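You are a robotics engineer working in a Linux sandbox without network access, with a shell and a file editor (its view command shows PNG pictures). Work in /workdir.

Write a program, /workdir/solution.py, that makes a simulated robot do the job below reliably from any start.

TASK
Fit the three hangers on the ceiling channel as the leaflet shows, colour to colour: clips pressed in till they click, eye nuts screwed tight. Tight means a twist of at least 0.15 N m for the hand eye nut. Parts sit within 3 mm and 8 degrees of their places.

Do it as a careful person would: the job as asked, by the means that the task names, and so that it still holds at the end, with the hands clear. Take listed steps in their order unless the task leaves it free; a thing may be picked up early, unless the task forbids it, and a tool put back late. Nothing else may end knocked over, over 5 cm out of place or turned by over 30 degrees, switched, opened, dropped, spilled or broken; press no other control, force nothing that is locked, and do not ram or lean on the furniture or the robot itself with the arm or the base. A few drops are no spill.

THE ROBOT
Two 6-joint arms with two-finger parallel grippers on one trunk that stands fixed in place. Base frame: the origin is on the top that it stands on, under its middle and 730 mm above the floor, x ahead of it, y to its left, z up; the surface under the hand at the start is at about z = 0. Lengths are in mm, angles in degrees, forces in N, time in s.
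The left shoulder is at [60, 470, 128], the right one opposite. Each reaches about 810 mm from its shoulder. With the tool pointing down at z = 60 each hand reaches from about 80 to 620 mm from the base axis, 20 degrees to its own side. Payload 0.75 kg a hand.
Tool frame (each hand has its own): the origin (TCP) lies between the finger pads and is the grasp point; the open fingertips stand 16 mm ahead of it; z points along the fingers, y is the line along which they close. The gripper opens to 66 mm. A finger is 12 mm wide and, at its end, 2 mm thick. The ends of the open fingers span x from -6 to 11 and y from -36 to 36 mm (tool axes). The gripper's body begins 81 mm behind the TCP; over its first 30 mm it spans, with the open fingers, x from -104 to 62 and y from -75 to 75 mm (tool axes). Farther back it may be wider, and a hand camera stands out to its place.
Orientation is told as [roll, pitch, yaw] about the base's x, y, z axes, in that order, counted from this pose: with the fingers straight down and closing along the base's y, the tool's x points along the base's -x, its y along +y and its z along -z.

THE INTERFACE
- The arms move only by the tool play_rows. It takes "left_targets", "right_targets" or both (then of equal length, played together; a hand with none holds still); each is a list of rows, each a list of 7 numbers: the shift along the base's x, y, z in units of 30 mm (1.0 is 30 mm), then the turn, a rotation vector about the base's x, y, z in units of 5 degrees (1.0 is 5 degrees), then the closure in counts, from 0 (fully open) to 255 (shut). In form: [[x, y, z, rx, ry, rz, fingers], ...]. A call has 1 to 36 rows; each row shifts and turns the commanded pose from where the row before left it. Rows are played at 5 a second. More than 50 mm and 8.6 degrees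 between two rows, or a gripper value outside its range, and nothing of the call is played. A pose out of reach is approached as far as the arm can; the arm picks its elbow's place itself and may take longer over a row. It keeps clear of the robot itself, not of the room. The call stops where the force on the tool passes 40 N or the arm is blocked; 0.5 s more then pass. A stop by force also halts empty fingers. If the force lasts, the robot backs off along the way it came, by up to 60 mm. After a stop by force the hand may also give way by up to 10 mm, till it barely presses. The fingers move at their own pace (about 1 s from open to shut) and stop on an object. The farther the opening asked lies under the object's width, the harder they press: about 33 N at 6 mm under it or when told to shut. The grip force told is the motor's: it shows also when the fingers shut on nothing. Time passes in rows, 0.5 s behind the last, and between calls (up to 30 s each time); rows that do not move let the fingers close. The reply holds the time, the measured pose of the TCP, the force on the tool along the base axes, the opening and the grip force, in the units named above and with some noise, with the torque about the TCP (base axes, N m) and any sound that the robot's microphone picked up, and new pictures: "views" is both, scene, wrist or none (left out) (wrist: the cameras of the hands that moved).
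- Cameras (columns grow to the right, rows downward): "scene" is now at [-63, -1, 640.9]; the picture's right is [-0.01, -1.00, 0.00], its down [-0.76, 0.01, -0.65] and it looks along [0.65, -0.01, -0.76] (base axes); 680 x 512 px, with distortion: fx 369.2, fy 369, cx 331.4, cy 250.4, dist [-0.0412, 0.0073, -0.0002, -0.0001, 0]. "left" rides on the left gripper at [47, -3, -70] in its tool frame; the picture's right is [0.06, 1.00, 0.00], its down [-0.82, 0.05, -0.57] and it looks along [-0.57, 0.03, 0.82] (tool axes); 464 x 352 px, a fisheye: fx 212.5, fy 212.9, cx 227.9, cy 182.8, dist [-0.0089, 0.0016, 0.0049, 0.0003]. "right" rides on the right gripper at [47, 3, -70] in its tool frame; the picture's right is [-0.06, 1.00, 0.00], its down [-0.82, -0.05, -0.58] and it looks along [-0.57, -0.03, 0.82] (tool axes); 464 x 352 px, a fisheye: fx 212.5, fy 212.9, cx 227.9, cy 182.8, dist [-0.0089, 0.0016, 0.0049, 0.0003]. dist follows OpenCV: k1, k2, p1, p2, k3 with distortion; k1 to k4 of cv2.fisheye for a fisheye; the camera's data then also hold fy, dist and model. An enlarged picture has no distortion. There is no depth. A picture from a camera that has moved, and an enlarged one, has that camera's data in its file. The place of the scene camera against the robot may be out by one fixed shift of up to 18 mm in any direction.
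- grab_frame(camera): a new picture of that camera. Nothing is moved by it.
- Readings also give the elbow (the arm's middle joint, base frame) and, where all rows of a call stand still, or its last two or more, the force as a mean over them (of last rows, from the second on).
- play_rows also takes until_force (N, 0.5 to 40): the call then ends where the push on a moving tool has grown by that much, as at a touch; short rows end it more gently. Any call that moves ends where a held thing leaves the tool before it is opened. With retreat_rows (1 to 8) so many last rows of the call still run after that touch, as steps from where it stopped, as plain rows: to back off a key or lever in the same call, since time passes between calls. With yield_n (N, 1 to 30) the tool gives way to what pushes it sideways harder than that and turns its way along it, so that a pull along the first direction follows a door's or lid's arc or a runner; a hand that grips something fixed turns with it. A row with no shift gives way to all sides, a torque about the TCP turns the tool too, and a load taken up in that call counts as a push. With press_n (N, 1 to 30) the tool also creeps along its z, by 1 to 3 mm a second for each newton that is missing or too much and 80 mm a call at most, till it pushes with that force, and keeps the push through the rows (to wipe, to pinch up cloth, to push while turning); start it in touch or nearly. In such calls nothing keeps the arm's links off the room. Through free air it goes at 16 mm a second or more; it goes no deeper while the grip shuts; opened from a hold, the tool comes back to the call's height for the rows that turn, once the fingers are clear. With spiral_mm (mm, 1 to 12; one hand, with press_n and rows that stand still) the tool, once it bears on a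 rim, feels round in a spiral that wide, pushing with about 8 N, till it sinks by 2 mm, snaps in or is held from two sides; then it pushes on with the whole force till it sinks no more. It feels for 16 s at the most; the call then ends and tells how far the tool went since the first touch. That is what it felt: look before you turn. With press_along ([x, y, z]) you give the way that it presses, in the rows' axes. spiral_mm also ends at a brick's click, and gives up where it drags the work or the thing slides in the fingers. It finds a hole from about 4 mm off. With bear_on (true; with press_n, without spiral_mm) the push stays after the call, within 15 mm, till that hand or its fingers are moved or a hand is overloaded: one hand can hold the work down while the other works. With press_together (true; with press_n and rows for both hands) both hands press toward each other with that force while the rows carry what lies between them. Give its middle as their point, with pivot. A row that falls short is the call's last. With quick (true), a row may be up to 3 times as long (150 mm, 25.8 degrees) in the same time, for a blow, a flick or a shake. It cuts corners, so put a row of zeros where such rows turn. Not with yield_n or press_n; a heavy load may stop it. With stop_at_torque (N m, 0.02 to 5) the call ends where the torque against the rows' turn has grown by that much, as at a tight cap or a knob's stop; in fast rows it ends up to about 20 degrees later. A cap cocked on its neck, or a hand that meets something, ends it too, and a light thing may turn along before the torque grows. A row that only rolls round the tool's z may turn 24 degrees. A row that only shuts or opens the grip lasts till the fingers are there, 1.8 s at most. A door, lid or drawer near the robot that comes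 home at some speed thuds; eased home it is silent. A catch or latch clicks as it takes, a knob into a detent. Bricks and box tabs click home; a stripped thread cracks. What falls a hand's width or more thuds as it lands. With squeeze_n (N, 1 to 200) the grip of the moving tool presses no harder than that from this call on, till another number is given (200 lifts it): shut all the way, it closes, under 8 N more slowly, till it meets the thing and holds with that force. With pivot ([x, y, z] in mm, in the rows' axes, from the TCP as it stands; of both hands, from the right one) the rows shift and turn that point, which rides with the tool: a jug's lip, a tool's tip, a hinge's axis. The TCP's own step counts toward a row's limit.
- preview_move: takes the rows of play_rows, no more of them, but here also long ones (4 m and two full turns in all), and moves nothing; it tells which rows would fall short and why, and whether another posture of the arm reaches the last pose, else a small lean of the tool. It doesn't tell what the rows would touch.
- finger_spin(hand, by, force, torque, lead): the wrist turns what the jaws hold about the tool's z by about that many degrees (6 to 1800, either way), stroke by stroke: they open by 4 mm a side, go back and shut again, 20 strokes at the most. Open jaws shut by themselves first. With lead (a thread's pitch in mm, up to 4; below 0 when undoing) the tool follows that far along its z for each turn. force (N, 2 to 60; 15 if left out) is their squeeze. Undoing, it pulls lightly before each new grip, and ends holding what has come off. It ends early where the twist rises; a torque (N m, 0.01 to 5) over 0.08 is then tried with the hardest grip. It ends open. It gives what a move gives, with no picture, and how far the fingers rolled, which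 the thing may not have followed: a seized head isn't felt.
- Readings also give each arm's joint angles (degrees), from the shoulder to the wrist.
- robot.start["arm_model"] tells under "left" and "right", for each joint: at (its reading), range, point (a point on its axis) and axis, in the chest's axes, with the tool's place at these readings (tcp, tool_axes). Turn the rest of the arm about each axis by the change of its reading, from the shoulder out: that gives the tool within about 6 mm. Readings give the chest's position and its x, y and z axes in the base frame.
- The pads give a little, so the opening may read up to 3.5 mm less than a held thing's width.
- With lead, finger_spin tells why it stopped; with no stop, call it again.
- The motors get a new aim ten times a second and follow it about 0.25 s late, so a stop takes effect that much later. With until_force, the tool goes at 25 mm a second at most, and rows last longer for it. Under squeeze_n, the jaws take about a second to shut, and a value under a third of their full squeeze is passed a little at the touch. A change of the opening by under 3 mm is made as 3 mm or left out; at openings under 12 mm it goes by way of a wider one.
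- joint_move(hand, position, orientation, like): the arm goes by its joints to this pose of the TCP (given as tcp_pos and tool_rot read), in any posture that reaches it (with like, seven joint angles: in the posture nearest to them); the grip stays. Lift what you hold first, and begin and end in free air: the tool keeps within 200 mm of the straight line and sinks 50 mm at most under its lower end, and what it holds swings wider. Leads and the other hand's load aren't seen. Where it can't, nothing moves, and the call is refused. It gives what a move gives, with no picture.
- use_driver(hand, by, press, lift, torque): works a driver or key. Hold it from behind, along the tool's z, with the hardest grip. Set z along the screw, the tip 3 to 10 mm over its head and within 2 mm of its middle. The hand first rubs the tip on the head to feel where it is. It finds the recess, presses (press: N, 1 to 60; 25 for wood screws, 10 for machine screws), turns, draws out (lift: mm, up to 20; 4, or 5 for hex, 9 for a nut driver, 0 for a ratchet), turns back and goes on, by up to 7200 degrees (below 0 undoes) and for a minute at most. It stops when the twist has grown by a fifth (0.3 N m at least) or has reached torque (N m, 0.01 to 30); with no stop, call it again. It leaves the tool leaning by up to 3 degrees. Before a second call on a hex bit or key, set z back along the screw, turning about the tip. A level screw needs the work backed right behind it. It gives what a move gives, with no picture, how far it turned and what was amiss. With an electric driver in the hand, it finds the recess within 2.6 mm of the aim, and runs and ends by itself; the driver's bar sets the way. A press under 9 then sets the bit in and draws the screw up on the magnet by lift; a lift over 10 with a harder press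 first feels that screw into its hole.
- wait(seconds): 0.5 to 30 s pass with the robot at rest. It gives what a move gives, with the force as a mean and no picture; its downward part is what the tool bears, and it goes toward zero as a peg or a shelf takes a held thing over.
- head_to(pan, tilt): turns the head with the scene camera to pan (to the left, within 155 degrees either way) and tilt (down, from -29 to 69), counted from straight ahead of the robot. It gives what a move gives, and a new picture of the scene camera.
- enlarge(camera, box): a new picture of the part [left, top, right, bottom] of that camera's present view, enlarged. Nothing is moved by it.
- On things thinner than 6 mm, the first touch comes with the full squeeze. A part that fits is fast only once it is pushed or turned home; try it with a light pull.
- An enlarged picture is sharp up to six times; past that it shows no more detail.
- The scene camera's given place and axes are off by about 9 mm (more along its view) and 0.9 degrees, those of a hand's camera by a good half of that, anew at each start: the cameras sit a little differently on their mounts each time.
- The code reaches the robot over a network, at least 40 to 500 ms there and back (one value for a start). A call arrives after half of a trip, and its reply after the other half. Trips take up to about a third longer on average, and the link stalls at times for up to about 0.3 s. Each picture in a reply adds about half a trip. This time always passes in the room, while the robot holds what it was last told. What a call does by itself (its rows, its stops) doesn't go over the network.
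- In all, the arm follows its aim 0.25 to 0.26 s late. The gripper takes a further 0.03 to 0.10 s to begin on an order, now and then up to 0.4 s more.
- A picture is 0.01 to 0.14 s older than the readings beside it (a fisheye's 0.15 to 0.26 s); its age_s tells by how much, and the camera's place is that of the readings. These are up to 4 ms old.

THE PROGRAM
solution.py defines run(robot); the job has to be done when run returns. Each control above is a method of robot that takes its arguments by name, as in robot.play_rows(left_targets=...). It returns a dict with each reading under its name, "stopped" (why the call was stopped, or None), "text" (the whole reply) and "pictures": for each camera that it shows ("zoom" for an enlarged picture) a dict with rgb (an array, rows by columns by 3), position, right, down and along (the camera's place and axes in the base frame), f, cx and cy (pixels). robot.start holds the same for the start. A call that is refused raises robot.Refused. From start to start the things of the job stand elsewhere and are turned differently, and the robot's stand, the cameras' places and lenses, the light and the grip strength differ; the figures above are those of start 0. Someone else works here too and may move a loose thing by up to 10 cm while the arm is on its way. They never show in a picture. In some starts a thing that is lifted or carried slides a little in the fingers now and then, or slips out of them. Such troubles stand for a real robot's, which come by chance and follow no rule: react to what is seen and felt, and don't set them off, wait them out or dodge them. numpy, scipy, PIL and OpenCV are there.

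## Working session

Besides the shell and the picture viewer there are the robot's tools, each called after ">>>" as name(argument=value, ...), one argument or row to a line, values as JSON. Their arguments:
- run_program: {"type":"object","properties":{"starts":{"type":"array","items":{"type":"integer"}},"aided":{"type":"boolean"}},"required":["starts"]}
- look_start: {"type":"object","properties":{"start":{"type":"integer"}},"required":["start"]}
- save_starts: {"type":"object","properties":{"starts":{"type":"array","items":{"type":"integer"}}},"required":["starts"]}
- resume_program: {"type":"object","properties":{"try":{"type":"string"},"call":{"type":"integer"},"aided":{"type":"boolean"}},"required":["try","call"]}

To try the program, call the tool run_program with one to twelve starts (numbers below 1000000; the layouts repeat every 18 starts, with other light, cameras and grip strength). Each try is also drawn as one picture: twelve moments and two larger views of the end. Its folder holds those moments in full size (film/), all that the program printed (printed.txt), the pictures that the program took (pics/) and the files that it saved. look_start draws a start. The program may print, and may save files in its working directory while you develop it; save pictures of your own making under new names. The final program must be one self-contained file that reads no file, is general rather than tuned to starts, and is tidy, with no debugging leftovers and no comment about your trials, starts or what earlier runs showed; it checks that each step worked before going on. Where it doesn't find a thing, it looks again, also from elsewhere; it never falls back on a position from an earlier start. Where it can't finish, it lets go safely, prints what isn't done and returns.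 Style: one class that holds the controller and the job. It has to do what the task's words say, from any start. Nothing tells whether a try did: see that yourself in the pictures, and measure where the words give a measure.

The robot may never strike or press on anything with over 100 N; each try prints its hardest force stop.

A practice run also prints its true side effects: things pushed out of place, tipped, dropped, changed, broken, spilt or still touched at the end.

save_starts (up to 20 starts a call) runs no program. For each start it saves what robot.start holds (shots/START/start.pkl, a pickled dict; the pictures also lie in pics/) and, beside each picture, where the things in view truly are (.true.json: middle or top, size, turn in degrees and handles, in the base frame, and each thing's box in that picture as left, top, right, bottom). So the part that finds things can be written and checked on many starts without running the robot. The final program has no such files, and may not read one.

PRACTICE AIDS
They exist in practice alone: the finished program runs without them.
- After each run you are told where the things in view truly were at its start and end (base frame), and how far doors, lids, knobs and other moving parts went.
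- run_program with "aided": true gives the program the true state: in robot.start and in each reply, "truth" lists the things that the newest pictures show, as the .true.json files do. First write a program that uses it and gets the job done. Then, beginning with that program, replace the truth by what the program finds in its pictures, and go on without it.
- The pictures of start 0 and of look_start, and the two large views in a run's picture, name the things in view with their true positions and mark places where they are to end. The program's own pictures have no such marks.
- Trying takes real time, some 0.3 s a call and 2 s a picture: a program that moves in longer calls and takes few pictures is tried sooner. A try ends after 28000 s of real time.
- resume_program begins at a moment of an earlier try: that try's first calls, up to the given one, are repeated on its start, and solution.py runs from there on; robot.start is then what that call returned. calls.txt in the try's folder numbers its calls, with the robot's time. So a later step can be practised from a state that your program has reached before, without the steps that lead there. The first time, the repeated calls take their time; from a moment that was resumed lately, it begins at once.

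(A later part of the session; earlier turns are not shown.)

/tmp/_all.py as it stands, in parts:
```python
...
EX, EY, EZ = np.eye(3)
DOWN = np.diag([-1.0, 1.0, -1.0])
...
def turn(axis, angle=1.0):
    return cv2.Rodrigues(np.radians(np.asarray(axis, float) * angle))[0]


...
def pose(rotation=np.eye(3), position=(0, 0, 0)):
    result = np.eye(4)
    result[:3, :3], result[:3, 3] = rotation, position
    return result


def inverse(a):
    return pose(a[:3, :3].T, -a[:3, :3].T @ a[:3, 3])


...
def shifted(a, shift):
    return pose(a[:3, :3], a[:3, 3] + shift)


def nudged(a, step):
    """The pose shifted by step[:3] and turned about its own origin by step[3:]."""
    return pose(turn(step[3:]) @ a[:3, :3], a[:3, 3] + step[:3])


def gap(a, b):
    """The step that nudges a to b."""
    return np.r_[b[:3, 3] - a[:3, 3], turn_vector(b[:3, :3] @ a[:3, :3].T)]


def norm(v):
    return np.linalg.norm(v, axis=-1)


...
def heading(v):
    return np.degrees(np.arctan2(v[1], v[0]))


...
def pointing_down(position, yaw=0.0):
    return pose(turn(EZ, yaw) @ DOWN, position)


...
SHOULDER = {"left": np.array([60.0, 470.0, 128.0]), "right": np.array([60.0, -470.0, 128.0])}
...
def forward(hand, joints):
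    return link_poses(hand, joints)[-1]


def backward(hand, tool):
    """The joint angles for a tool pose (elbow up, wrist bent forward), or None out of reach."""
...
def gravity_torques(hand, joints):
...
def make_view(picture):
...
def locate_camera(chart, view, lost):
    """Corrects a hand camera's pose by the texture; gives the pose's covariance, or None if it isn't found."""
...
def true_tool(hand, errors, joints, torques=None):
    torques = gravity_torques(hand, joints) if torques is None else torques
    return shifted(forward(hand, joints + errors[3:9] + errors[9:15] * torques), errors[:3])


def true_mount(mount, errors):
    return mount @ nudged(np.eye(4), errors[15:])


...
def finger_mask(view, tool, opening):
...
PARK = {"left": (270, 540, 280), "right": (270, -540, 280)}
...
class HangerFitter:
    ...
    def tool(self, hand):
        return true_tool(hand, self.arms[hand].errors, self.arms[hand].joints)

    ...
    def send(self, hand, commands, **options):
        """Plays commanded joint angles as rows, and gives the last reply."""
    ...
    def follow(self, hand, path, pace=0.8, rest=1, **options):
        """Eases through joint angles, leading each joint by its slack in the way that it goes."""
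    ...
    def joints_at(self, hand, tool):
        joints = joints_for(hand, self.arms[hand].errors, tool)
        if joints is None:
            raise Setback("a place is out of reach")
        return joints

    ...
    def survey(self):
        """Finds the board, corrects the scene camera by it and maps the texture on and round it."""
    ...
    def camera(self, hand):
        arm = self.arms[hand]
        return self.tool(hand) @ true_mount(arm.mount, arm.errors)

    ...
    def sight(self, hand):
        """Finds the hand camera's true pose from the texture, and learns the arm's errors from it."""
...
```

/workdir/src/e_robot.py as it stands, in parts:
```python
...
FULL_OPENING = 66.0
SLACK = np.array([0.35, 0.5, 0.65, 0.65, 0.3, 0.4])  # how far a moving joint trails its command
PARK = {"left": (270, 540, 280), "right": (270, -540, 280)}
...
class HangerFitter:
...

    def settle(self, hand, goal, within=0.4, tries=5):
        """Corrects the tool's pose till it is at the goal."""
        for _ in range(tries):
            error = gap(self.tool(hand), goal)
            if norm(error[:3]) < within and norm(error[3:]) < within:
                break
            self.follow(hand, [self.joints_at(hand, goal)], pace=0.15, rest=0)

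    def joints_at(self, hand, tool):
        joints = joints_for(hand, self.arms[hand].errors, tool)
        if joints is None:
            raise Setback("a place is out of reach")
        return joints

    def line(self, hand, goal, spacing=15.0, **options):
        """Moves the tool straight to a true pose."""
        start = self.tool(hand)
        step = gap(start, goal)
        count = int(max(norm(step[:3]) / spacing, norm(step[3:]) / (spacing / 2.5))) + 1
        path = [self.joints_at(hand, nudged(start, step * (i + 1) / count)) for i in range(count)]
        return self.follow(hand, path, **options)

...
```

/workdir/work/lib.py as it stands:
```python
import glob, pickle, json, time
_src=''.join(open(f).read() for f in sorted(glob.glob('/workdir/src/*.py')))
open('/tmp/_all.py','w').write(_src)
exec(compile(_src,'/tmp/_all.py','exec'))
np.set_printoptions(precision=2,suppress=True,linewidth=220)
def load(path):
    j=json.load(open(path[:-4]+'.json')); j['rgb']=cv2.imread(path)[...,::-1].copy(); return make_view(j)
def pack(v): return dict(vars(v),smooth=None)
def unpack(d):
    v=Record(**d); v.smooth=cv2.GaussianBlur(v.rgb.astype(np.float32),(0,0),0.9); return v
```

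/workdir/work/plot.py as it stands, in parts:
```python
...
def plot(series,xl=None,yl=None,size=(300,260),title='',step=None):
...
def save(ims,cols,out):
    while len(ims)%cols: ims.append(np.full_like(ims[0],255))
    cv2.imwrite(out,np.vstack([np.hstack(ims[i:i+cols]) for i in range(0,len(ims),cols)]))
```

```bash
cd /workdir; cat > solution.py <<'E'
import sys; sys.path.insert(0,'/workdir/work')
from lib import *
def run(robot):
    s=HangerFitter(robot); h='right'; a=s.arms[h]; L=[]
    s.log=lambda *a:None
    s.follow(h,[s.joints_at(h,pointing_down(PARK[h]))])
    s.survey()
    rng=np.random.default_rng(0)
    for P,yaw in (([380,-330,130],0),([380,-250,110],30),([400,-200,110],0)):
        s.follow(h,[s.joints_at(h,pointing_down(P,yaw))]); s.sight(h)
    for P,yaw in (([400,-200,100],0),([380,-30,100],40)):
        q=s.joints_at(h,pointing_down(P,yaw)); s.follow(h,[q]); s.sight(h); c0=a.joints+a.strain
        for i in range(40):
            c=a.joints+a.strain; t=c0+rng.uniform(-1.2,1.2,6) if i%2 else c+rng.uniform(-.5,.5,6)
            s.send(h,np.array([c+(t-c)*(k+1)/3 for k in range(3)]+[t]))
            r={k:v for k,v in s.reading.items() if k.startswith('right')}
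            rep=robot.grab_frame(camera=h)
            v=make_view(rep['pictures'][h]); v.pose=s.camera(h); v.hidden=finger_mask(v,s.tool(h),66)
            sp=locate_camera(s.chart,v,False)
            L.append(dict(P=P,cmd=t,r=r,told=v.told,true=v.pose if sp is not None else None,mount=a.mount,errors=a.errors,keys=list(rep.keys())))
    pickle.dump(L,open('read.pkl','wb'))
E
```

```text
(no output)
```

>>> run_program(
  starts=[0],
)

```text
start 0: the program ran to its end; ended at 185 s after 178 calls; force stops 0; side effects: none; picture: runs/009_start0/film.png
truly, at the start (base frame, mm): rubber damper middle [464.0, -3.0, 28.0], turned -147.0 degrees; rubber damper middle [481.0, -89.0, 28.0], turned 97.0 degrees; rubber damper middle [469.0, -243.0, 28.0], turned 107.0 degrees; hanger clip middle [192.0, 176.0, 36.0], turned 179.0 degrees; hand eye nut middle [226.0, -336.0, 22.0], turned -23.0 degrees; hanger clip middle [402.0, 357.0, 29.0], turned -5.0 degrees; hand eye nut middle [376.0, -440.0, 22.0], turned -175.0 degrees; hanger clip middle [431.0, 144.0, 36.0], turned 39.0 degrees; hand eye nut middle [343.0, -349.0, 22.0], turned -113.0 degrees; orange work t-shirt middle [542.0, 449.0, 44.0], its own corners (two of the hem, then the upper outer ends) [[550.0, 355.0, 4.0], [523.0, 459.0, 2.0], [671.0, 368.0, 12.0], [483.0, 380.0, 1.0]], the middle of its top edge [574.0, 559.0, 4.0], 12% lying open; ceiling channel middle [278.0, -93.0, 24.0], turned -90.0 degrees; hanger kit board middle [348.0, -93.0, 14.0], turned -90.0 degrees
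truly, at the end (base frame, mm): rubber damper middle [464.0, -3.0, 28.0], turned -147.0 degrees; rubber damper middle [481.0, -89.0, 28.0], turned 97.0 degrees; rubber damper middle [469.0, -243.0, 28.0], turned 107.0 degrees; hanger clip middle [192.0, 176.0, 36.0], turned 179.0 degrees; hand eye nut middle [226.0, -336.0, 22.0], turned -23.0 degrees; hanger clip middle [402.0, 357.0, 29.0], turned -5.0 degrees; hand eye nut middle [376.0, -440.0, 22.0], turned -175.0 degrees; hanger clip middle [431.0, 144.0, 36.0], turned 39.0 degrees; hand eye nut middle [343.0, -349.0, 22.0], turned -113.0 degrees; hanger kit board middle [348.0, -93.0, 14.0], turned -90.0 degrees; ceiling channel middle [278.0, -93.0, 24.0], turned -90.0 degrees; hanger leaflet middle [620.0, -93.0, 133.0], turned -90.0 degrees; orange work t-shirt middle [542.0, 449.0, 44.0], its own corners (two of the hem, then the upper outer ends) [[550.0, 355.0, 4.0], [523.0, 459.0, 2.0], [671.0, 368.0, 12.0], [483.0, 380.0, 1.0]], the middle of its top edge [574.0, 559.0, 4.0], 12% lying open
```

```bash
cd /workdir; cat > work/t_rd.py <<'E'
import sys; sys.path.insert(0,'work'); from lib import *
L=pickle.load(open('runs/009_start0/read.pkl','rb')); print(L[0]['r'], L[0]['keys']); h='right'
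for part in (L[:40],L[40:]):
    part=[l for l in part if l['true'] is not None]; print(len(part))
    mount=part[0]['mount']
    src={}
    src['joint']=[forward(h,np.delete(l['r']['right_joint angles'],2)) for l in part]
    src['tcp']=[pose(Rotation.from_euler("xyz", l['r'][h + "_tool_rot"], degrees=True).as_matrix() @ DOWN,l['r']['right_tcp_pos']) for l in part]
    src['told']=[l['told']@inverse(mount) for l in part]
    e=part[-1]['errors']
    src['true']=[l['true']@inverse(true_mount(mount,e)) for l in part]
    names=list(src)
    for i,a in enumerate(names):
        for b in names[i+1:]:
            A=src[a]
            if b=='true': A=[true_tool(h,e,backward(h,x)) for x in A]
            g=np.array([gap(x,y) for x,y in zip(A,src[b])]); print(a,b,g.mean(0),g.std(0))
E
python work/t_rd.py
```

```text
{'right_tcp_pos': [401.0, -213.9, 96.5], 'right_tool_rot': [1.6, 2.1, -4.6], 'right_force': [-0.2, 0.5, -0.4], 'right_moment': [0.02, 0.01, 0.01], 'right_grip_width': 66.1, 'right_grasp_force': 0.0, 'right_joint angles': [35.7, 17.2, 0.0, 92.4, 2.8, 71.0, 39.3], 'right_elbow': [177.9, -385.0, 396.9], "right joints allow a turn about the tool's z of": [130.0, -210.0]} ['stopped', 'text', 'taken', 'pictures']
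24
joint tcp [ 0.11 -0.04 -0.08 -0.   -0.04 -0.04] [0.28 0.23 0.25 0.04 0.04 0.04]
joint told [ 0.01 -0.23  0.1   0.01 -0.01 -0.04] [0.21 0.24 0.22 0.03 0.04 0.03]
joint true [ 0.23 -0.29 -0.54 -0.02  0.22 -0.05] [0.35 0.24 0.28 0.07 0.16 0.06]
tcp told [-0.1  -0.19  0.18  0.01  0.03  0.  ] [0.18 0.13 0.16 0.03 0.03 0.03]
tcp true [ 0.12 -0.25 -0.47 -0.02  0.26 -0.01] [0.29 0.17 0.21 0.07 0.15 0.05]
told true [ 0.21 -0.05 -0.64 -0.03  0.22 -0.01] [0.3  0.18 0.2  0.07 0.16 0.04]
39
joint tcp [ 0.02  0.12  0.04  0.04 -0.03 -0.04] [0.18 0.22 0.35 0.05 0.05 0.06]
joint told [ 0.59  0.09  0.18 -0.01 -0.04 -0.03] [0.23 0.23 0.41 0.06 0.05 0.05]
joint true [ 0.19 -0.08  0.05  0.14  0.06 -0.09] [0.25 0.24 0.47 0.07 0.08 0.06]
tcp told [ 0.57 -0.04  0.14 -0.05 -0.    0.01] [0.16 0.14 0.28 0.06 0.05 0.04]
tcp true [ 0.18 -0.2   0.01  0.1   0.1  -0.05] [0.23 0.18 0.3  0.07 0.07 0.06]
told true [-0.39 -0.18 -0.13  0.16  0.1  -0.06] [0.29 0.22 0.52 0.1  0.09 0.07]
```

```bash
cd /workdir; cat > solution.py <<'E'
import sys; sys.path.insert(0,'/workdir/work')
from lib import *
def run(robot):
    s=HangerFitter(robot); h='right'; a=s.arms[h]; L={}
    q=s.joints_at(h,pointing_down([278,-90,120],80)); s.follow(h,[q])
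    def rec(name,cs):
        s.send(h,np.array(cs)); L.setdefault(name,[]).append((a.joints+a.strain,a.joints))
    C=lambda:a.joints+a.strain
    def cart(d,n=1):
        T=forward(h,C()); return [backward(h,nudged(T,np.array(d,float)*(k+1)/n)) for k in range(n)]
    for i in range(20): rec('tiny1',cart([0.02*(-1)**i,0,0,0,0,0]))
    for i in range(20): rec('tiny6',cart([0.1*(-1)**i,0,0,0,0,0],6))
    for j in (4,3,2,0):
        for i in range(40): rec('J%d'%(j+1),[C()+np.eye(6)[j]*0.15*(1 if i<10 or i>=30 else -1)])
    for k,n in ((2,'z'),(0,'x')):
        for i in range(40): rec(n,cart(np.eye(6)[k]*1.0*(1 if i<10 or i>=30 else -1)))
    for i in range(40): rec('zbig',cart(np.eye(6)[2]*15*(1 if i%2 else -1),6))
    pickle.dump(L,open('step.pkl','wb'))
E
cat > work/t_st.py <<'E'
import sys; sys.path.insert(0,'work'); from lib import *; from plot import *
L=pickle.load(open(sys.argv[1],'rb')); ims=[]
for n,l in L.items():
    c=np.array([x[0] for x in l]); q=np.array([x[1] for x in l]); t=np.arange(len(l))
    for j in range(6):
        ims.append(plot([(t,c[:,j]-c[0,j],'r-'),(t,q[:,j]-q[0,j],'b-')],yl=(-2,2),size=(280,140),title=f'{n} J{j+1}'))
save(ims,6,'work/a.png')
E
```

```text
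(no output)
```

>>> run_program(
  starts=[0],
)

```text
start 0: the program ran to its end; ended at 338 s after 321 calls; force stops 0; side effects: none; picture: runs/010_start0/film.png
truly, at the start (base frame, mm): rubber damper middle [464.0, -3.0, 28.0], turned -147.0 degrees; rubber damper middle [481.0, -89.0, 28.0], turned 97.0 degrees; rubber damper middle [469.0, -243.0, 28.0], turned 107.0 degrees; hanger clip middle [192.0, 176.0, 36.0], turned 179.0 degrees; hand eye nut middle [226.0, -336.0, 22.0], turned -23.0 degrees; hanger clip middle [402.0, 357.0, 29.0], turned -5.0 degrees; hand eye nut middle [376.0, -440.0, 22.0], turned -175.0 degrees; hanger clip middle [431.0, 144.0, 36.0], turned 39.0 degrees; hand eye nut middle [343.0, -349.0, 22.0], turned -113.0 degrees; orange work t-shirt middle [542.0, 449.0, 44.0], its own corners (two of the hem, then the upper outer ends) [[550.0, 355.0, 4.0], [523.0, 459.0, 2.0], [671.0, 368.0, 12.0], [483.0, 380.0, 1.0]], the middle of its top edge [574.0, 559.0, 4.0], 12% lying open; ceiling channel middle [278.0, -93.0, 24.0], turned -90.0 degrees; hanger kit board middle [348.0, -93.0, 14.0], turned -90.0 degrees
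truly, at the end (base frame, mm): rubber damper middle [464.0, -3.0, 28.0], turned -147.0 degrees; rubber damper middle [481.0, -89.0, 28.0], turned 97.0 degrees; rubber damper middle [469.0, -243.0, 28.0], turned 107.0 degrees; hanger clip middle [192.0, 176.0, 36.0], turned 179.0 degrees; hand eye nut middle [226.0, -336.0, 22.0], turned -23.0 degrees; hanger clip middle [402.0, 357.0, 29.0], turned -5.0 degrees; hand eye nut middle [376.0, -440.0, 22.0], turned -175.0 degrees; hanger clip middle [431.0, 144.0, 36.0], turned 39.0 degrees; hand eye nut middle [343.0, -349.0, 22.0], turned -113.0 degrees; ceiling channel middle [278.0, -93.0, 24.0], turned -90.0 degrees; hanger kit board middle [348.0, -93.0, 14.0], turned -90.0 degrees; orange work t-shirt middle [542.0, 449.0, 44.0], its own corners (two of the hem, then the upper outer ends) [[550.0, 355.0, 4.0], [523.0, 459.0, 2.0], [671.0, 368.0, 12.0], [483.0, 380.0, 1.0]], the middle of its top edge [574.0, 559.0, 4.0], 12% lying open; hanger leaflet middle [620.0, -93.0, 133.0], turned -90.0 degrees
```

```bash
cd /workdir; python work/t_st.py runs/010_start0/step.pkl
```

```text
(no output)
```

View /workdir/work/a.png

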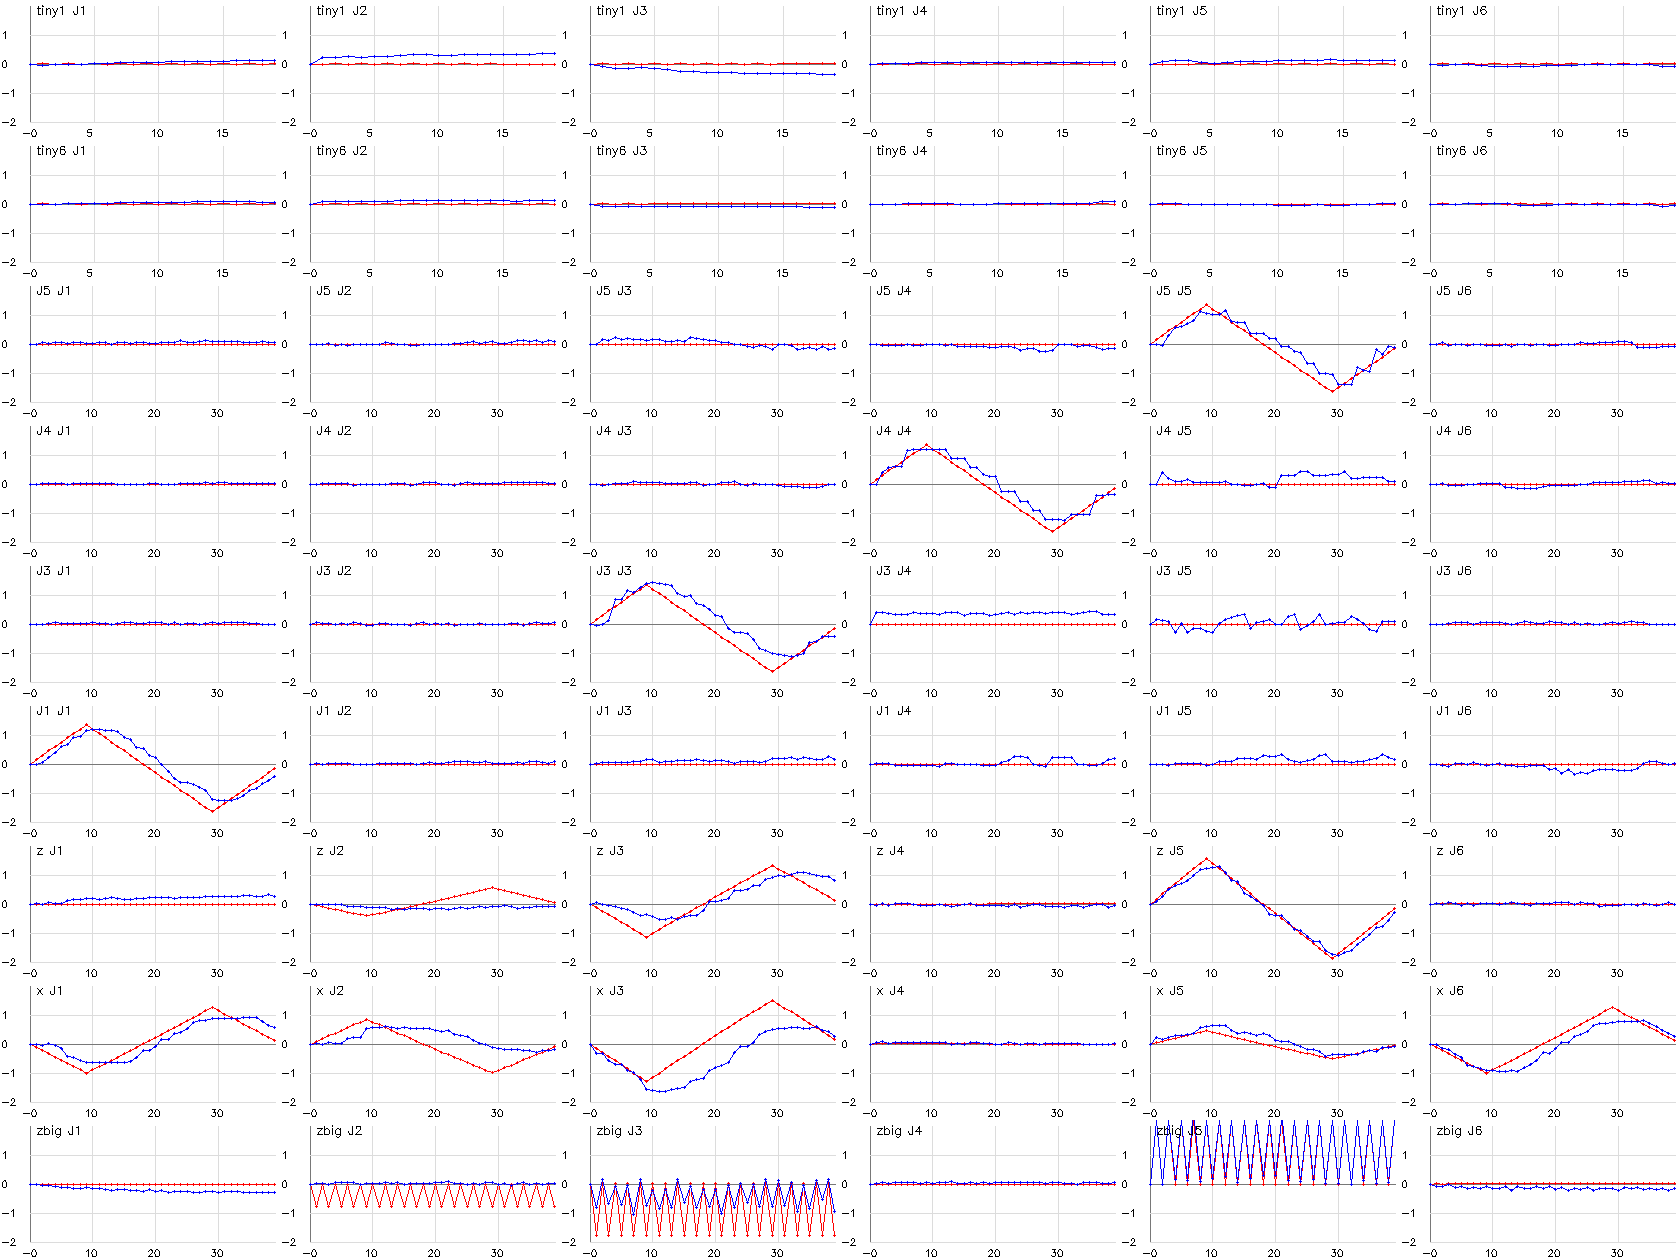

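```bash
cd /workdir; python - <<'E'
s=open('src/e_robot.py').read()
s=s.replace("SLACK = np.array([0.35, 0.5, 0.65, 0.65, 0.3, 0.4])","SLACK = np.array([0.28, 0.5, 0.35, 0.12, 0.06, 0.2])")
a=s.index("    def settle("); b=s.index("    def joints_at(")
s=s[:a]+'''    def settle(self, hand, goal, tip=np.eye(4), within=0.5, height=1.0, lean=1.0, tries=14):
        """Corrects the pose of a frame that rides on the tool, by the easy wrist joints as far as they will do."""
        arm, weights = self.arms[hand], 1 / np.array([within, within, height, lean, lean, lean])
        for count in range(tries):
            at = self.tool(hand) @ tip
            error = gap(at, goal) * weights
            if max(norm(error[:2]), abs(error[2]), norm(error[3:])) < 1:
                break
            slopes = np.array([gap(at, true_tool(hand, arm.errors, arm.joints + 0.1 * e) @ tip) * 10 * weights
                               for e in np.eye(6)]).T
            choices = []
            for moving in np.ndindex(2, 2, 2):
                step = np.linalg.lstsq(slopes * (moving + (1, 1, 1)), error, rcond=1e-4)[0]
                choices.append((norm(slopes @ step - error) ** 2 + 0.5 * sum(moving), step))
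            step = min(choices, key=lambda choice: choice[0])[1]
            share, before = np.clip(step / 0.08, -1, 1), arm.joints
            lead = np.where(np.abs(step) > 1e-6, SLACK * share, 0.5 * arm.tension)
            droop = arm.strain - arm.tension
            command = before + step + droop + lead
            rows = int(np.abs(step).max() / 0.8) + 1
            start = before + arm.strain
            commands = [start + (command - start) * (i + 1) / rows for i in range(rows)]
            if self.wiggle:
                commands = commands[:-1] + [command + [0, 0, 0, 0, 0, self.wiggle * (-1) ** count], command]
            self.send(hand, np.array(commands))
            moved = (arm.joints - before) * np.sign(step) > 0.1
            arm.tension = np.where(moved, lead, np.clip(arm.strain - droop, -0.8 * SLACK, 0.8 * SLACK))
        else:
            count = tries
        return count, error / weights

'''+s[b:]
open('src/e_robot.py','w').write(s)
E
cat > solution.py <<'E'
import sys; sys.path.insert(0,'/workdir/work')
from lib import *
def run(robot):
    s=HangerFitter(robot); h='right'; a=s.arms[h]; L=[]; B=[]
    rng=np.random.default_rng(0)
    for i in range(36):
        s.wiggle=(0,1.2,2.4)[i%3]
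        P=np.array([rng.uniform(250,330),rng.uniform(-300,20),130]); yaw=rng.uniform(0,120)
        G=pointing_down(P,yaw)
        if i%4==3: G=pose(turn(EZ,heading(P-SHOULDER[h])+rng.uniform(-50,50))@turn(EY,-rng.uniform(20,55))@DOWN,P+[0,0,30])
        s.follow(h,[s.joints_at(h,G)]); e0=gap(s.tool(h),G)
        r1=s.settle(h,G,within=0.4); B.append((gravity_torques(h,a.joints),a.strain-a.tension))
        G2=shifted(G,[0,0,-25]); s.line(h,G2,pace=0.2); e1=gap(s.tool(h),G2)
        r2=s.settle(h,G2,within=0.4)
        L.append((s.wiggle,e0,r1,e1,r2))
    pickle.dump((L,B),open('set.pkl','wb'))
E
cat > work/t_se.py <<'E'
import sys; sys.path.insert(0,'work'); from lib import *
for f in sys.argv[1:]:
    L,B=pickle.load(open(f,'rb'))
    for w in sorted({l[0] for l in L}):
        M=[l for l in L if l[0]==w]; print(w,[l[2][0] for l in M],[l[4][0] for l in M])
    print('e0',np.sqrt(np.mean([l[1]**2 for l in L],0)),'e1',np.sqrt(np.mean([l[3]**2 for l in L],0)))
    G=np.array([b[0] for b in B]); D=np.array([b[1] for b in B])
    for j in range(1,6):
        p=np.polyfit(G[:,j],D[:,j],1); print(j+1,p,G[:,j].std().round(2),D[:,j].std().round(2),(D[:,j]-np.polyval(p,G[:,j])).std().round(2))
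    print(D[:,0].std())
E
```

```text
(no output)
```

>>> run_program(
  starts=[0,11],
)

```text
start 0: the program ran to its end; ended at 842 s after 628 calls; force stops 0; side effects: none; picture: runs/011_start0/film.png
truly, at the start (base frame, mm): rubber damper middle [464.0, -3.0, 28.0], turned -147.0 degrees; rubber damper middle [481.0, -89.0, 28.0], turned 97.0 degrees; rubber damper middle [469.0, -243.0, 28.0], turned 107.0 degrees; hanger clip middle [192.0, 176.0, 36.0], turned 179.0 degrees; hand eye nut middle [226.0, -336.0, 22.0], turned -23.0 degrees; hanger clip middle [402.0, 357.0, 29.0], turned -5.0 degrees; hand eye nut middle [376.0, -440.0, 22.0], turned -175.0 degrees; hanger clip middle [431.0, 144.0, 36.0], turned 39.0 degrees; hand eye nut middle [343.0, -349.0, 22.0], turned -113.0 degrees; orange work t-shirt middle [542.0, 449.0, 44.0], its own corners (two of the hem, then the upper outer ends) [[550.0, 355.0, 4.0], [523.0, 459.0, 2.0], [671.0, 368.0, 12.0], [483.0, 380.0, 1.0]], the middle of its top edge [574.0, 559.0, 4.0], 12% lying open; ceiling channel middle [278.0, -93.0, 24.0], turned -90.0 degrees; hanger kit board middle [348.0, -93.0, 14.0], turned -90.0 degrees
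truly, at the end (base frame, mm): rubber damper middle [464.0, -3.0, 28.0], turned -147.0 degrees; rubber damper middle [481.0, -89.0, 28.0], turned 97.0 degrees; rubber damper middle [469.0, -243.0, 28.0], turned 107.0 degrees; hanger clip middle [192.0, 176.0, 36.0], turned 179.0 degrees; hand eye nut middle [226.0, -336.0, 22.0], turned -23.0 degrees; hanger clip middle [402.0, 357.0, 29.0], turned -5.0 degrees; hanger clip middle [431.0, 144.0, 36.0], turned 39.0 degrees; hand eye nut middle [343.0, -349.0, 22.0], turned -113.0 degrees; ceiling channel middle [278.0, -93.0, 24.0], turned -90.0 degrees; hanger kit board middle [348.0, -93.0, 14.0], turned -90.0 degrees; orange work t-shirt middle [542.0, 449.0, 44.0], its own corners (two of the hem, then the upper outer ends) [[550.0, 355.0, 4.0], [523.0, 459.0, 2.0], [671.0, 368.0, 12.0], [483.0, 380.0, 1.0]], the middle of its top edge [574.0, 559.0, 4.0], 12% lying open; hanger leaflet middle [620.0, -93.0, 133.0], turned -90.0 degrees

start 11: the program ran to its end; ended at 864 s after 687 calls; force stops 0; side effects: none; picture: runs/011_start11/film.png
truly, at the start (base frame, mm): rubber damper middle [344.0, -226.0, 28.0], turned 42.0 degrees; rubber damper middle [410.0, 163.0, 28.0], turned -53.0 degrees; rubber damper middle [447.0, 66.0, 28.0], turned -19.0 degrees; hanger clip middle [219.0, 133.0, 36.0], turned -30.0 degrees; hand eye nut middle [288.0, -328.0, 22.0], turned 1.0 degrees; hanger clip middle [430.0, 310.0, 36.0], turned 47.0 degrees; hand eye nut middle [423.0, -418.0, 22.0], turned 172.0 degrees; hanger clip middle [495.0, 210.0, 36.0], turned 20.0 degrees; hand eye nut middle [334.0, -318.0, 22.0], turned -83.0 degrees; orange work t-shirt middle [542.0, 499.0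, 44.0], its own corners (two of the hem, then the upper outer ends) [[550.0, 405.0, 4.0], [523.0, 509.0, 2.0], [671.0, 418.0, 12.0], [483.0, 430.0, 1.0]], the middle of its top edge [574.0, 609.0, 4.0], 12% lying open; ceiling channel middle [278.0, -43.0, 24.0], turned -90.0 degrees; hanger kit board middle [348.0, -43.0, 14.0], turned -90.0 degrees
truly, at the end (base frame, mm): rubber damper middle [344.0, -226.0, 28.0], turned 42.0 degrees; rubber damper middle [410.0, 163.0, 28.0], turned -53.0 degrees; rubber damper middle [447.0, 66.0, 28.0], turned -19.0 degrees; hanger clip middle [219.0, 133.0, 36.0], turned -30.0 degrees; hand eye nut middle [288.0, -328.0, 22.0], turned 1.0 degrees; hanger clip middle [430.0, 310.0, 36.0], turned 47.0 degrees; hanger clip middle [495.0, 210.0, 36.0], turned 20.0 degrees; hand eye nut middle [334.0, -318.0, 22.0], turned -83.0 degrees; ceiling channel middle [278.0, -43.0, 24.0], turned -90.0 degrees; hanger kit board middle [348.0, -43.0, 14.0], turned -90.0 degrees; orange work t-shirt middle [542.0, 499.0, 44.0], its own corners (two of the hem, then the upper outer ends) [[550.0, 405.0, 4.0], [523.0, 509.0, 2.0], [671.0, 418.0, 12.0], [483.0, 430.0, 1.0]], the middle of its top edge [574.0, 609.0, 4.0], 12% lying open; hanger leaflet middle [628.0, -54.0, 133.0], turned -90.0 degrees
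```

```bash
cd /workdir; python work/t_se.py runs/011_start*/set.pkl
```

```text
0 [1, 1, 2, 2, 3, 4, 6, 3, 13, 4, 2, 2] [1, 4, 11, 9, 0, 14, 2, 8, 5, 2, 3, 12]
1.2 [14, 1, 2, 13, 2, 1, 2, 14, 3, 12, 14, 14] [14, 14, 0, 1, 0, 4, 6, 5, 4, 5, 14, 14]
2.4 [11, 14, 13, 7, 2, 14, 14, 11, 14, 11, 14, 14] [4, 2, 14, 14, 14, 14, 14, 14, 14, 14, 7, 5]
e0 [1.51 1.62 3.57 0.6  0.63 0.57] e1 [0.83 0.97 2.48 0.3  0.23 0.35]
2 [-0.21  0.68] 1.59 0.42 0.24
3 [-0.77  2.6 ] 0.14 0.36 0.34
4 [ 2.48 -0.19] 0.13 0.5 0.38
5 [ 1.24 -0.15] 0.12 0.32 0.29
6 [62.92  0.13] 0.0 0.45 0.44
0.21418950432858436
0 [6, 2, 2, 4, 3, 1, 8, 1, 4, 7, 2, 4] [12, 1, 3, 4, 4, 4, 1, 14, 8, 3, 3, 14]
1.2 [14, 9, 2, 7, 14, 14, 14, 14, 1, 14, 14, 1] [7, 14, 6, 10, 5, 5, 7, 7, 0, 14, 11, 5]
2.4 [14, 14, 14, 14, 14, 14, 14, 13, 14, 14, 0, 14] [14, 14, 14, 1, 14, 14, 14, 4, 7, 14, 14, 14]
e0 [2.36 1.3  2.9  0.57 0.81 0.79] e1 [0.9  1.12 2.36 0.33 0.25 0.31]
2 [-0.17  0.17] 1.6 0.42 0.32
3 [-0.92  3.39] 0.14 0.33 0.3
4 [ 1.5  -0.47] 0.13 0.55 0.52
5 [ 1.26 -0.2 ] 0.12 0.38 0.35
6 [240.92   0.81] 0.0 0.48 0.46
0.18037639476281334
```

```bash
cd /workdir; python - <<'E'
s=open('src/e_robot.py').read()
a=s.index("            if self.wiggle:"); b=s.index("            self.send(hand, np.array(commands))")
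s=s[:a]+s[b:]
open('src/e_robot.py','w').write(s)
E
cat > work/t_v.py <<'E'
import sys; sys.path.insert(0,'work'); from lib import *; from mont import mont
D=pickle.load(open('runs/007_start0/data.pkl','rb'))
V=[(n,unpack(v)) for n,v,*_ in D['views']]
print([(i,n,v.focal[0].round(),v.pose[:3,3].round()) for i,(n,v) in enumerate(V) if not n.endswith('full')])
ims=[v.rgb for n,v in V if n in('clipg','clipb')]
cv2.imwrite('work/a.png',np.vstack([np.hstack(ims[i:i+3]) for i in range(0,len(ims)-2,3)])[...,::-1])
E
python work/t_v.py; cat work/mont.py; python -c "
import json;print(json.load(open('/workdir/shots/0/pics/000_scene.true.json')))" | cut -c1-1500
```

```text
[(1, 'chan', np.float64(575.0), array([224., -83., 143.])), (3, 'chan', np.float64(607.0), array([ 270., -130.,  148.])), (5, 'chan', np.float64(776.0), array([268., -83., 166.])), (7, 'chan', np.float64(785.0), array([269., -87., 168.])), (9, 'nut', np.float64(559.0), array([ 296., -337.,  140.])), (11, 'nut', np.float64(675.0), array([ 342., -357.,  152.])), (13, 'nut', np.float64(762.0), array([ 348., -330.,  164.])), (15, 'nut', np.float64(486.0), array([ 358., -347.,  155.])), (17, 'damp', np.float64(994.0), array([ 490., -268.,  153.])), (19, 'damp', np.float64(1485.0), array([ 464., -246.,  165.])), (21, 'damp', np.float64(1488.0), array([ 465., -206.,  164.])), (22, 'grip', np.float64(1123.0), array([-72.,  -3., 625.])), (23, 'grip', np.float64(1119.0), array([-72.,  -3., 625.])), (24, 'grip', np.float64(1115.0), array([-72.,  -3., 625.])), (25, 'grip', np.float64(1118.0), array([-72.,  -3., 625.])), (26, 'grip', np.float64(1116.0), array([-72.,  -3., 625.])), (27, 'grip', np.float64(1118.0), array([-72.,  -3., 625.])), (28, 'grip', np.float64(1124.0), array([-72.,  -3., 625.])), (30, 'clipg', np.float64(650.0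), array([135., 185., 153.])), (32, 'clipg', np.float64(747.0), array([181., 169., 162.])), (34, 'clipg', np.float64(778.0), array([175., 192., 165.])), (36, 'clipg', np.float64(667.0), array([184., 191., 165.])), (38, 'clipb', np.float64(828.0), array([340., 367., 174.])), (40, 'clipb', np.float64(884.0), array([382., 417., 179.])), (42, 'clipb', np.float64(716.0), array([382., 365., 185.]))]
import sys, cv2, numpy as np
def mont(files, out, cols=3, w=520, label=True):
    ims=[]
    for f in files:
        im=cv2.imread(f) if isinstance(f,str) else f
        s=w/im.shape[1]
        im=cv2.resize(im,None,fx=s,fy=s,interpolation=cv2.INTER_AREA if s<1 else cv2.INTER_CUBIC)
        im=im[:, :w]
        if label and isinstance(f,str): cv2.putText(im,f.split('/')[-1][:-4],(3,14),0,0.5,(0,255,255),1)
        ims.append(im)
    rows=[]
    for i in range(0,len(ims),cols):
        r=ims[i:i+cols]; h=max(x.shape[0] for x in r)
        row=np.zeros((h,w*cols,3),np.uint8)
        for j,x in enumerate(r): row[:x.shape[0],j*w:j*w+x.shape[1]]=x
        rows.append(row)
    cv2.imwrite(out,np.vstack(rows))
if __name__=='__main__':
    mont(sys.argv[4:],sys.argv[1],int(sys.argv[2]),int(sys.argv[3]))
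{'time_s': 0.0, 'things': [{'name': 'rubber damper', 'centre': [464.0, -3.0, 28.0], 'size': [30.0, 29.0, 26.0], 'yaw': -147.0, 'tilt': 0, 'foot_top_z': [15.0, 41.0], 'box': [317, 239, 331, 256]}, {'name': 'rubber damper', 'centre': [481.0, -89.0, 28.0], 'size': [30.0, 29.0, 26.0], 'yaw': 97.0, 'tilt': 0, 'foot_top_z': [15.0, 41.0], 'box': [357, 232, 371, 250]}, {'name': 'rubber damper', 'centre': [469.0, -243.0, 28.0], 'size': [30.0, 29.0, 26.0], 'yaw': 107.0, 'tilt': 0, 'foot_top_z': [15.0, 41.0], 'box': [426, 235, 442, 252]}, {'name': 'hanger clip', 'centre': [192.0, 176.0, 36.0], 'size': [40.0, 39.0, 58.0], 'yaw': 179.0, 'tilt': 81, 'foot_top_z': [12.0, 60.0], 'box': [203, 355, 241, 386]}, {'name': 'hand eye nut', 'centre': [226.0, -336.0, 22.0], 'size': [31.0, 24.0, 80.0], 'yaw': -23.0, 'tilt': 97, 'foot_top_z': [6.0, 39.0], 'box': [487, 330, 534, 359]}, {'name': 'hanger clip', 'centre': [402.0, 357.0, 29.0], 'size': [40.0, 39.0, 58.0], 'yaw': -5.0, 'tilt': 0, 'foot_top_z': [0.0, 58.0], 'box': [140, 265, 167, 291]}, {'name': 'hand eye nut', 'centre': [376.0, -440.0, 22.0], 'size': [31.0, 24.0, 80.0], 'yaw': -175.0, 'tilt': 97, 'foot_top_z': [6.0, 39.0], 'box': [517, 267, 559, 285]}, {'name': 'hanger clip', 'centre': [431.0, 144.0, 36.0], 'size': [40.0, 39.0, 58.0], 'yaw': 39.0, 'tilt': 81, 'foot_top_z': [12.0, 60.0], 'box': [236, 250, 266, 277]}, {'name': 'hand eye nut', 'centre': [343.0, -349.0, 22.0], 'size': [31.0, 24.0, 80.0], 'yaw': -113.0, 'tilt': 97, 'foot_top_z': 
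```

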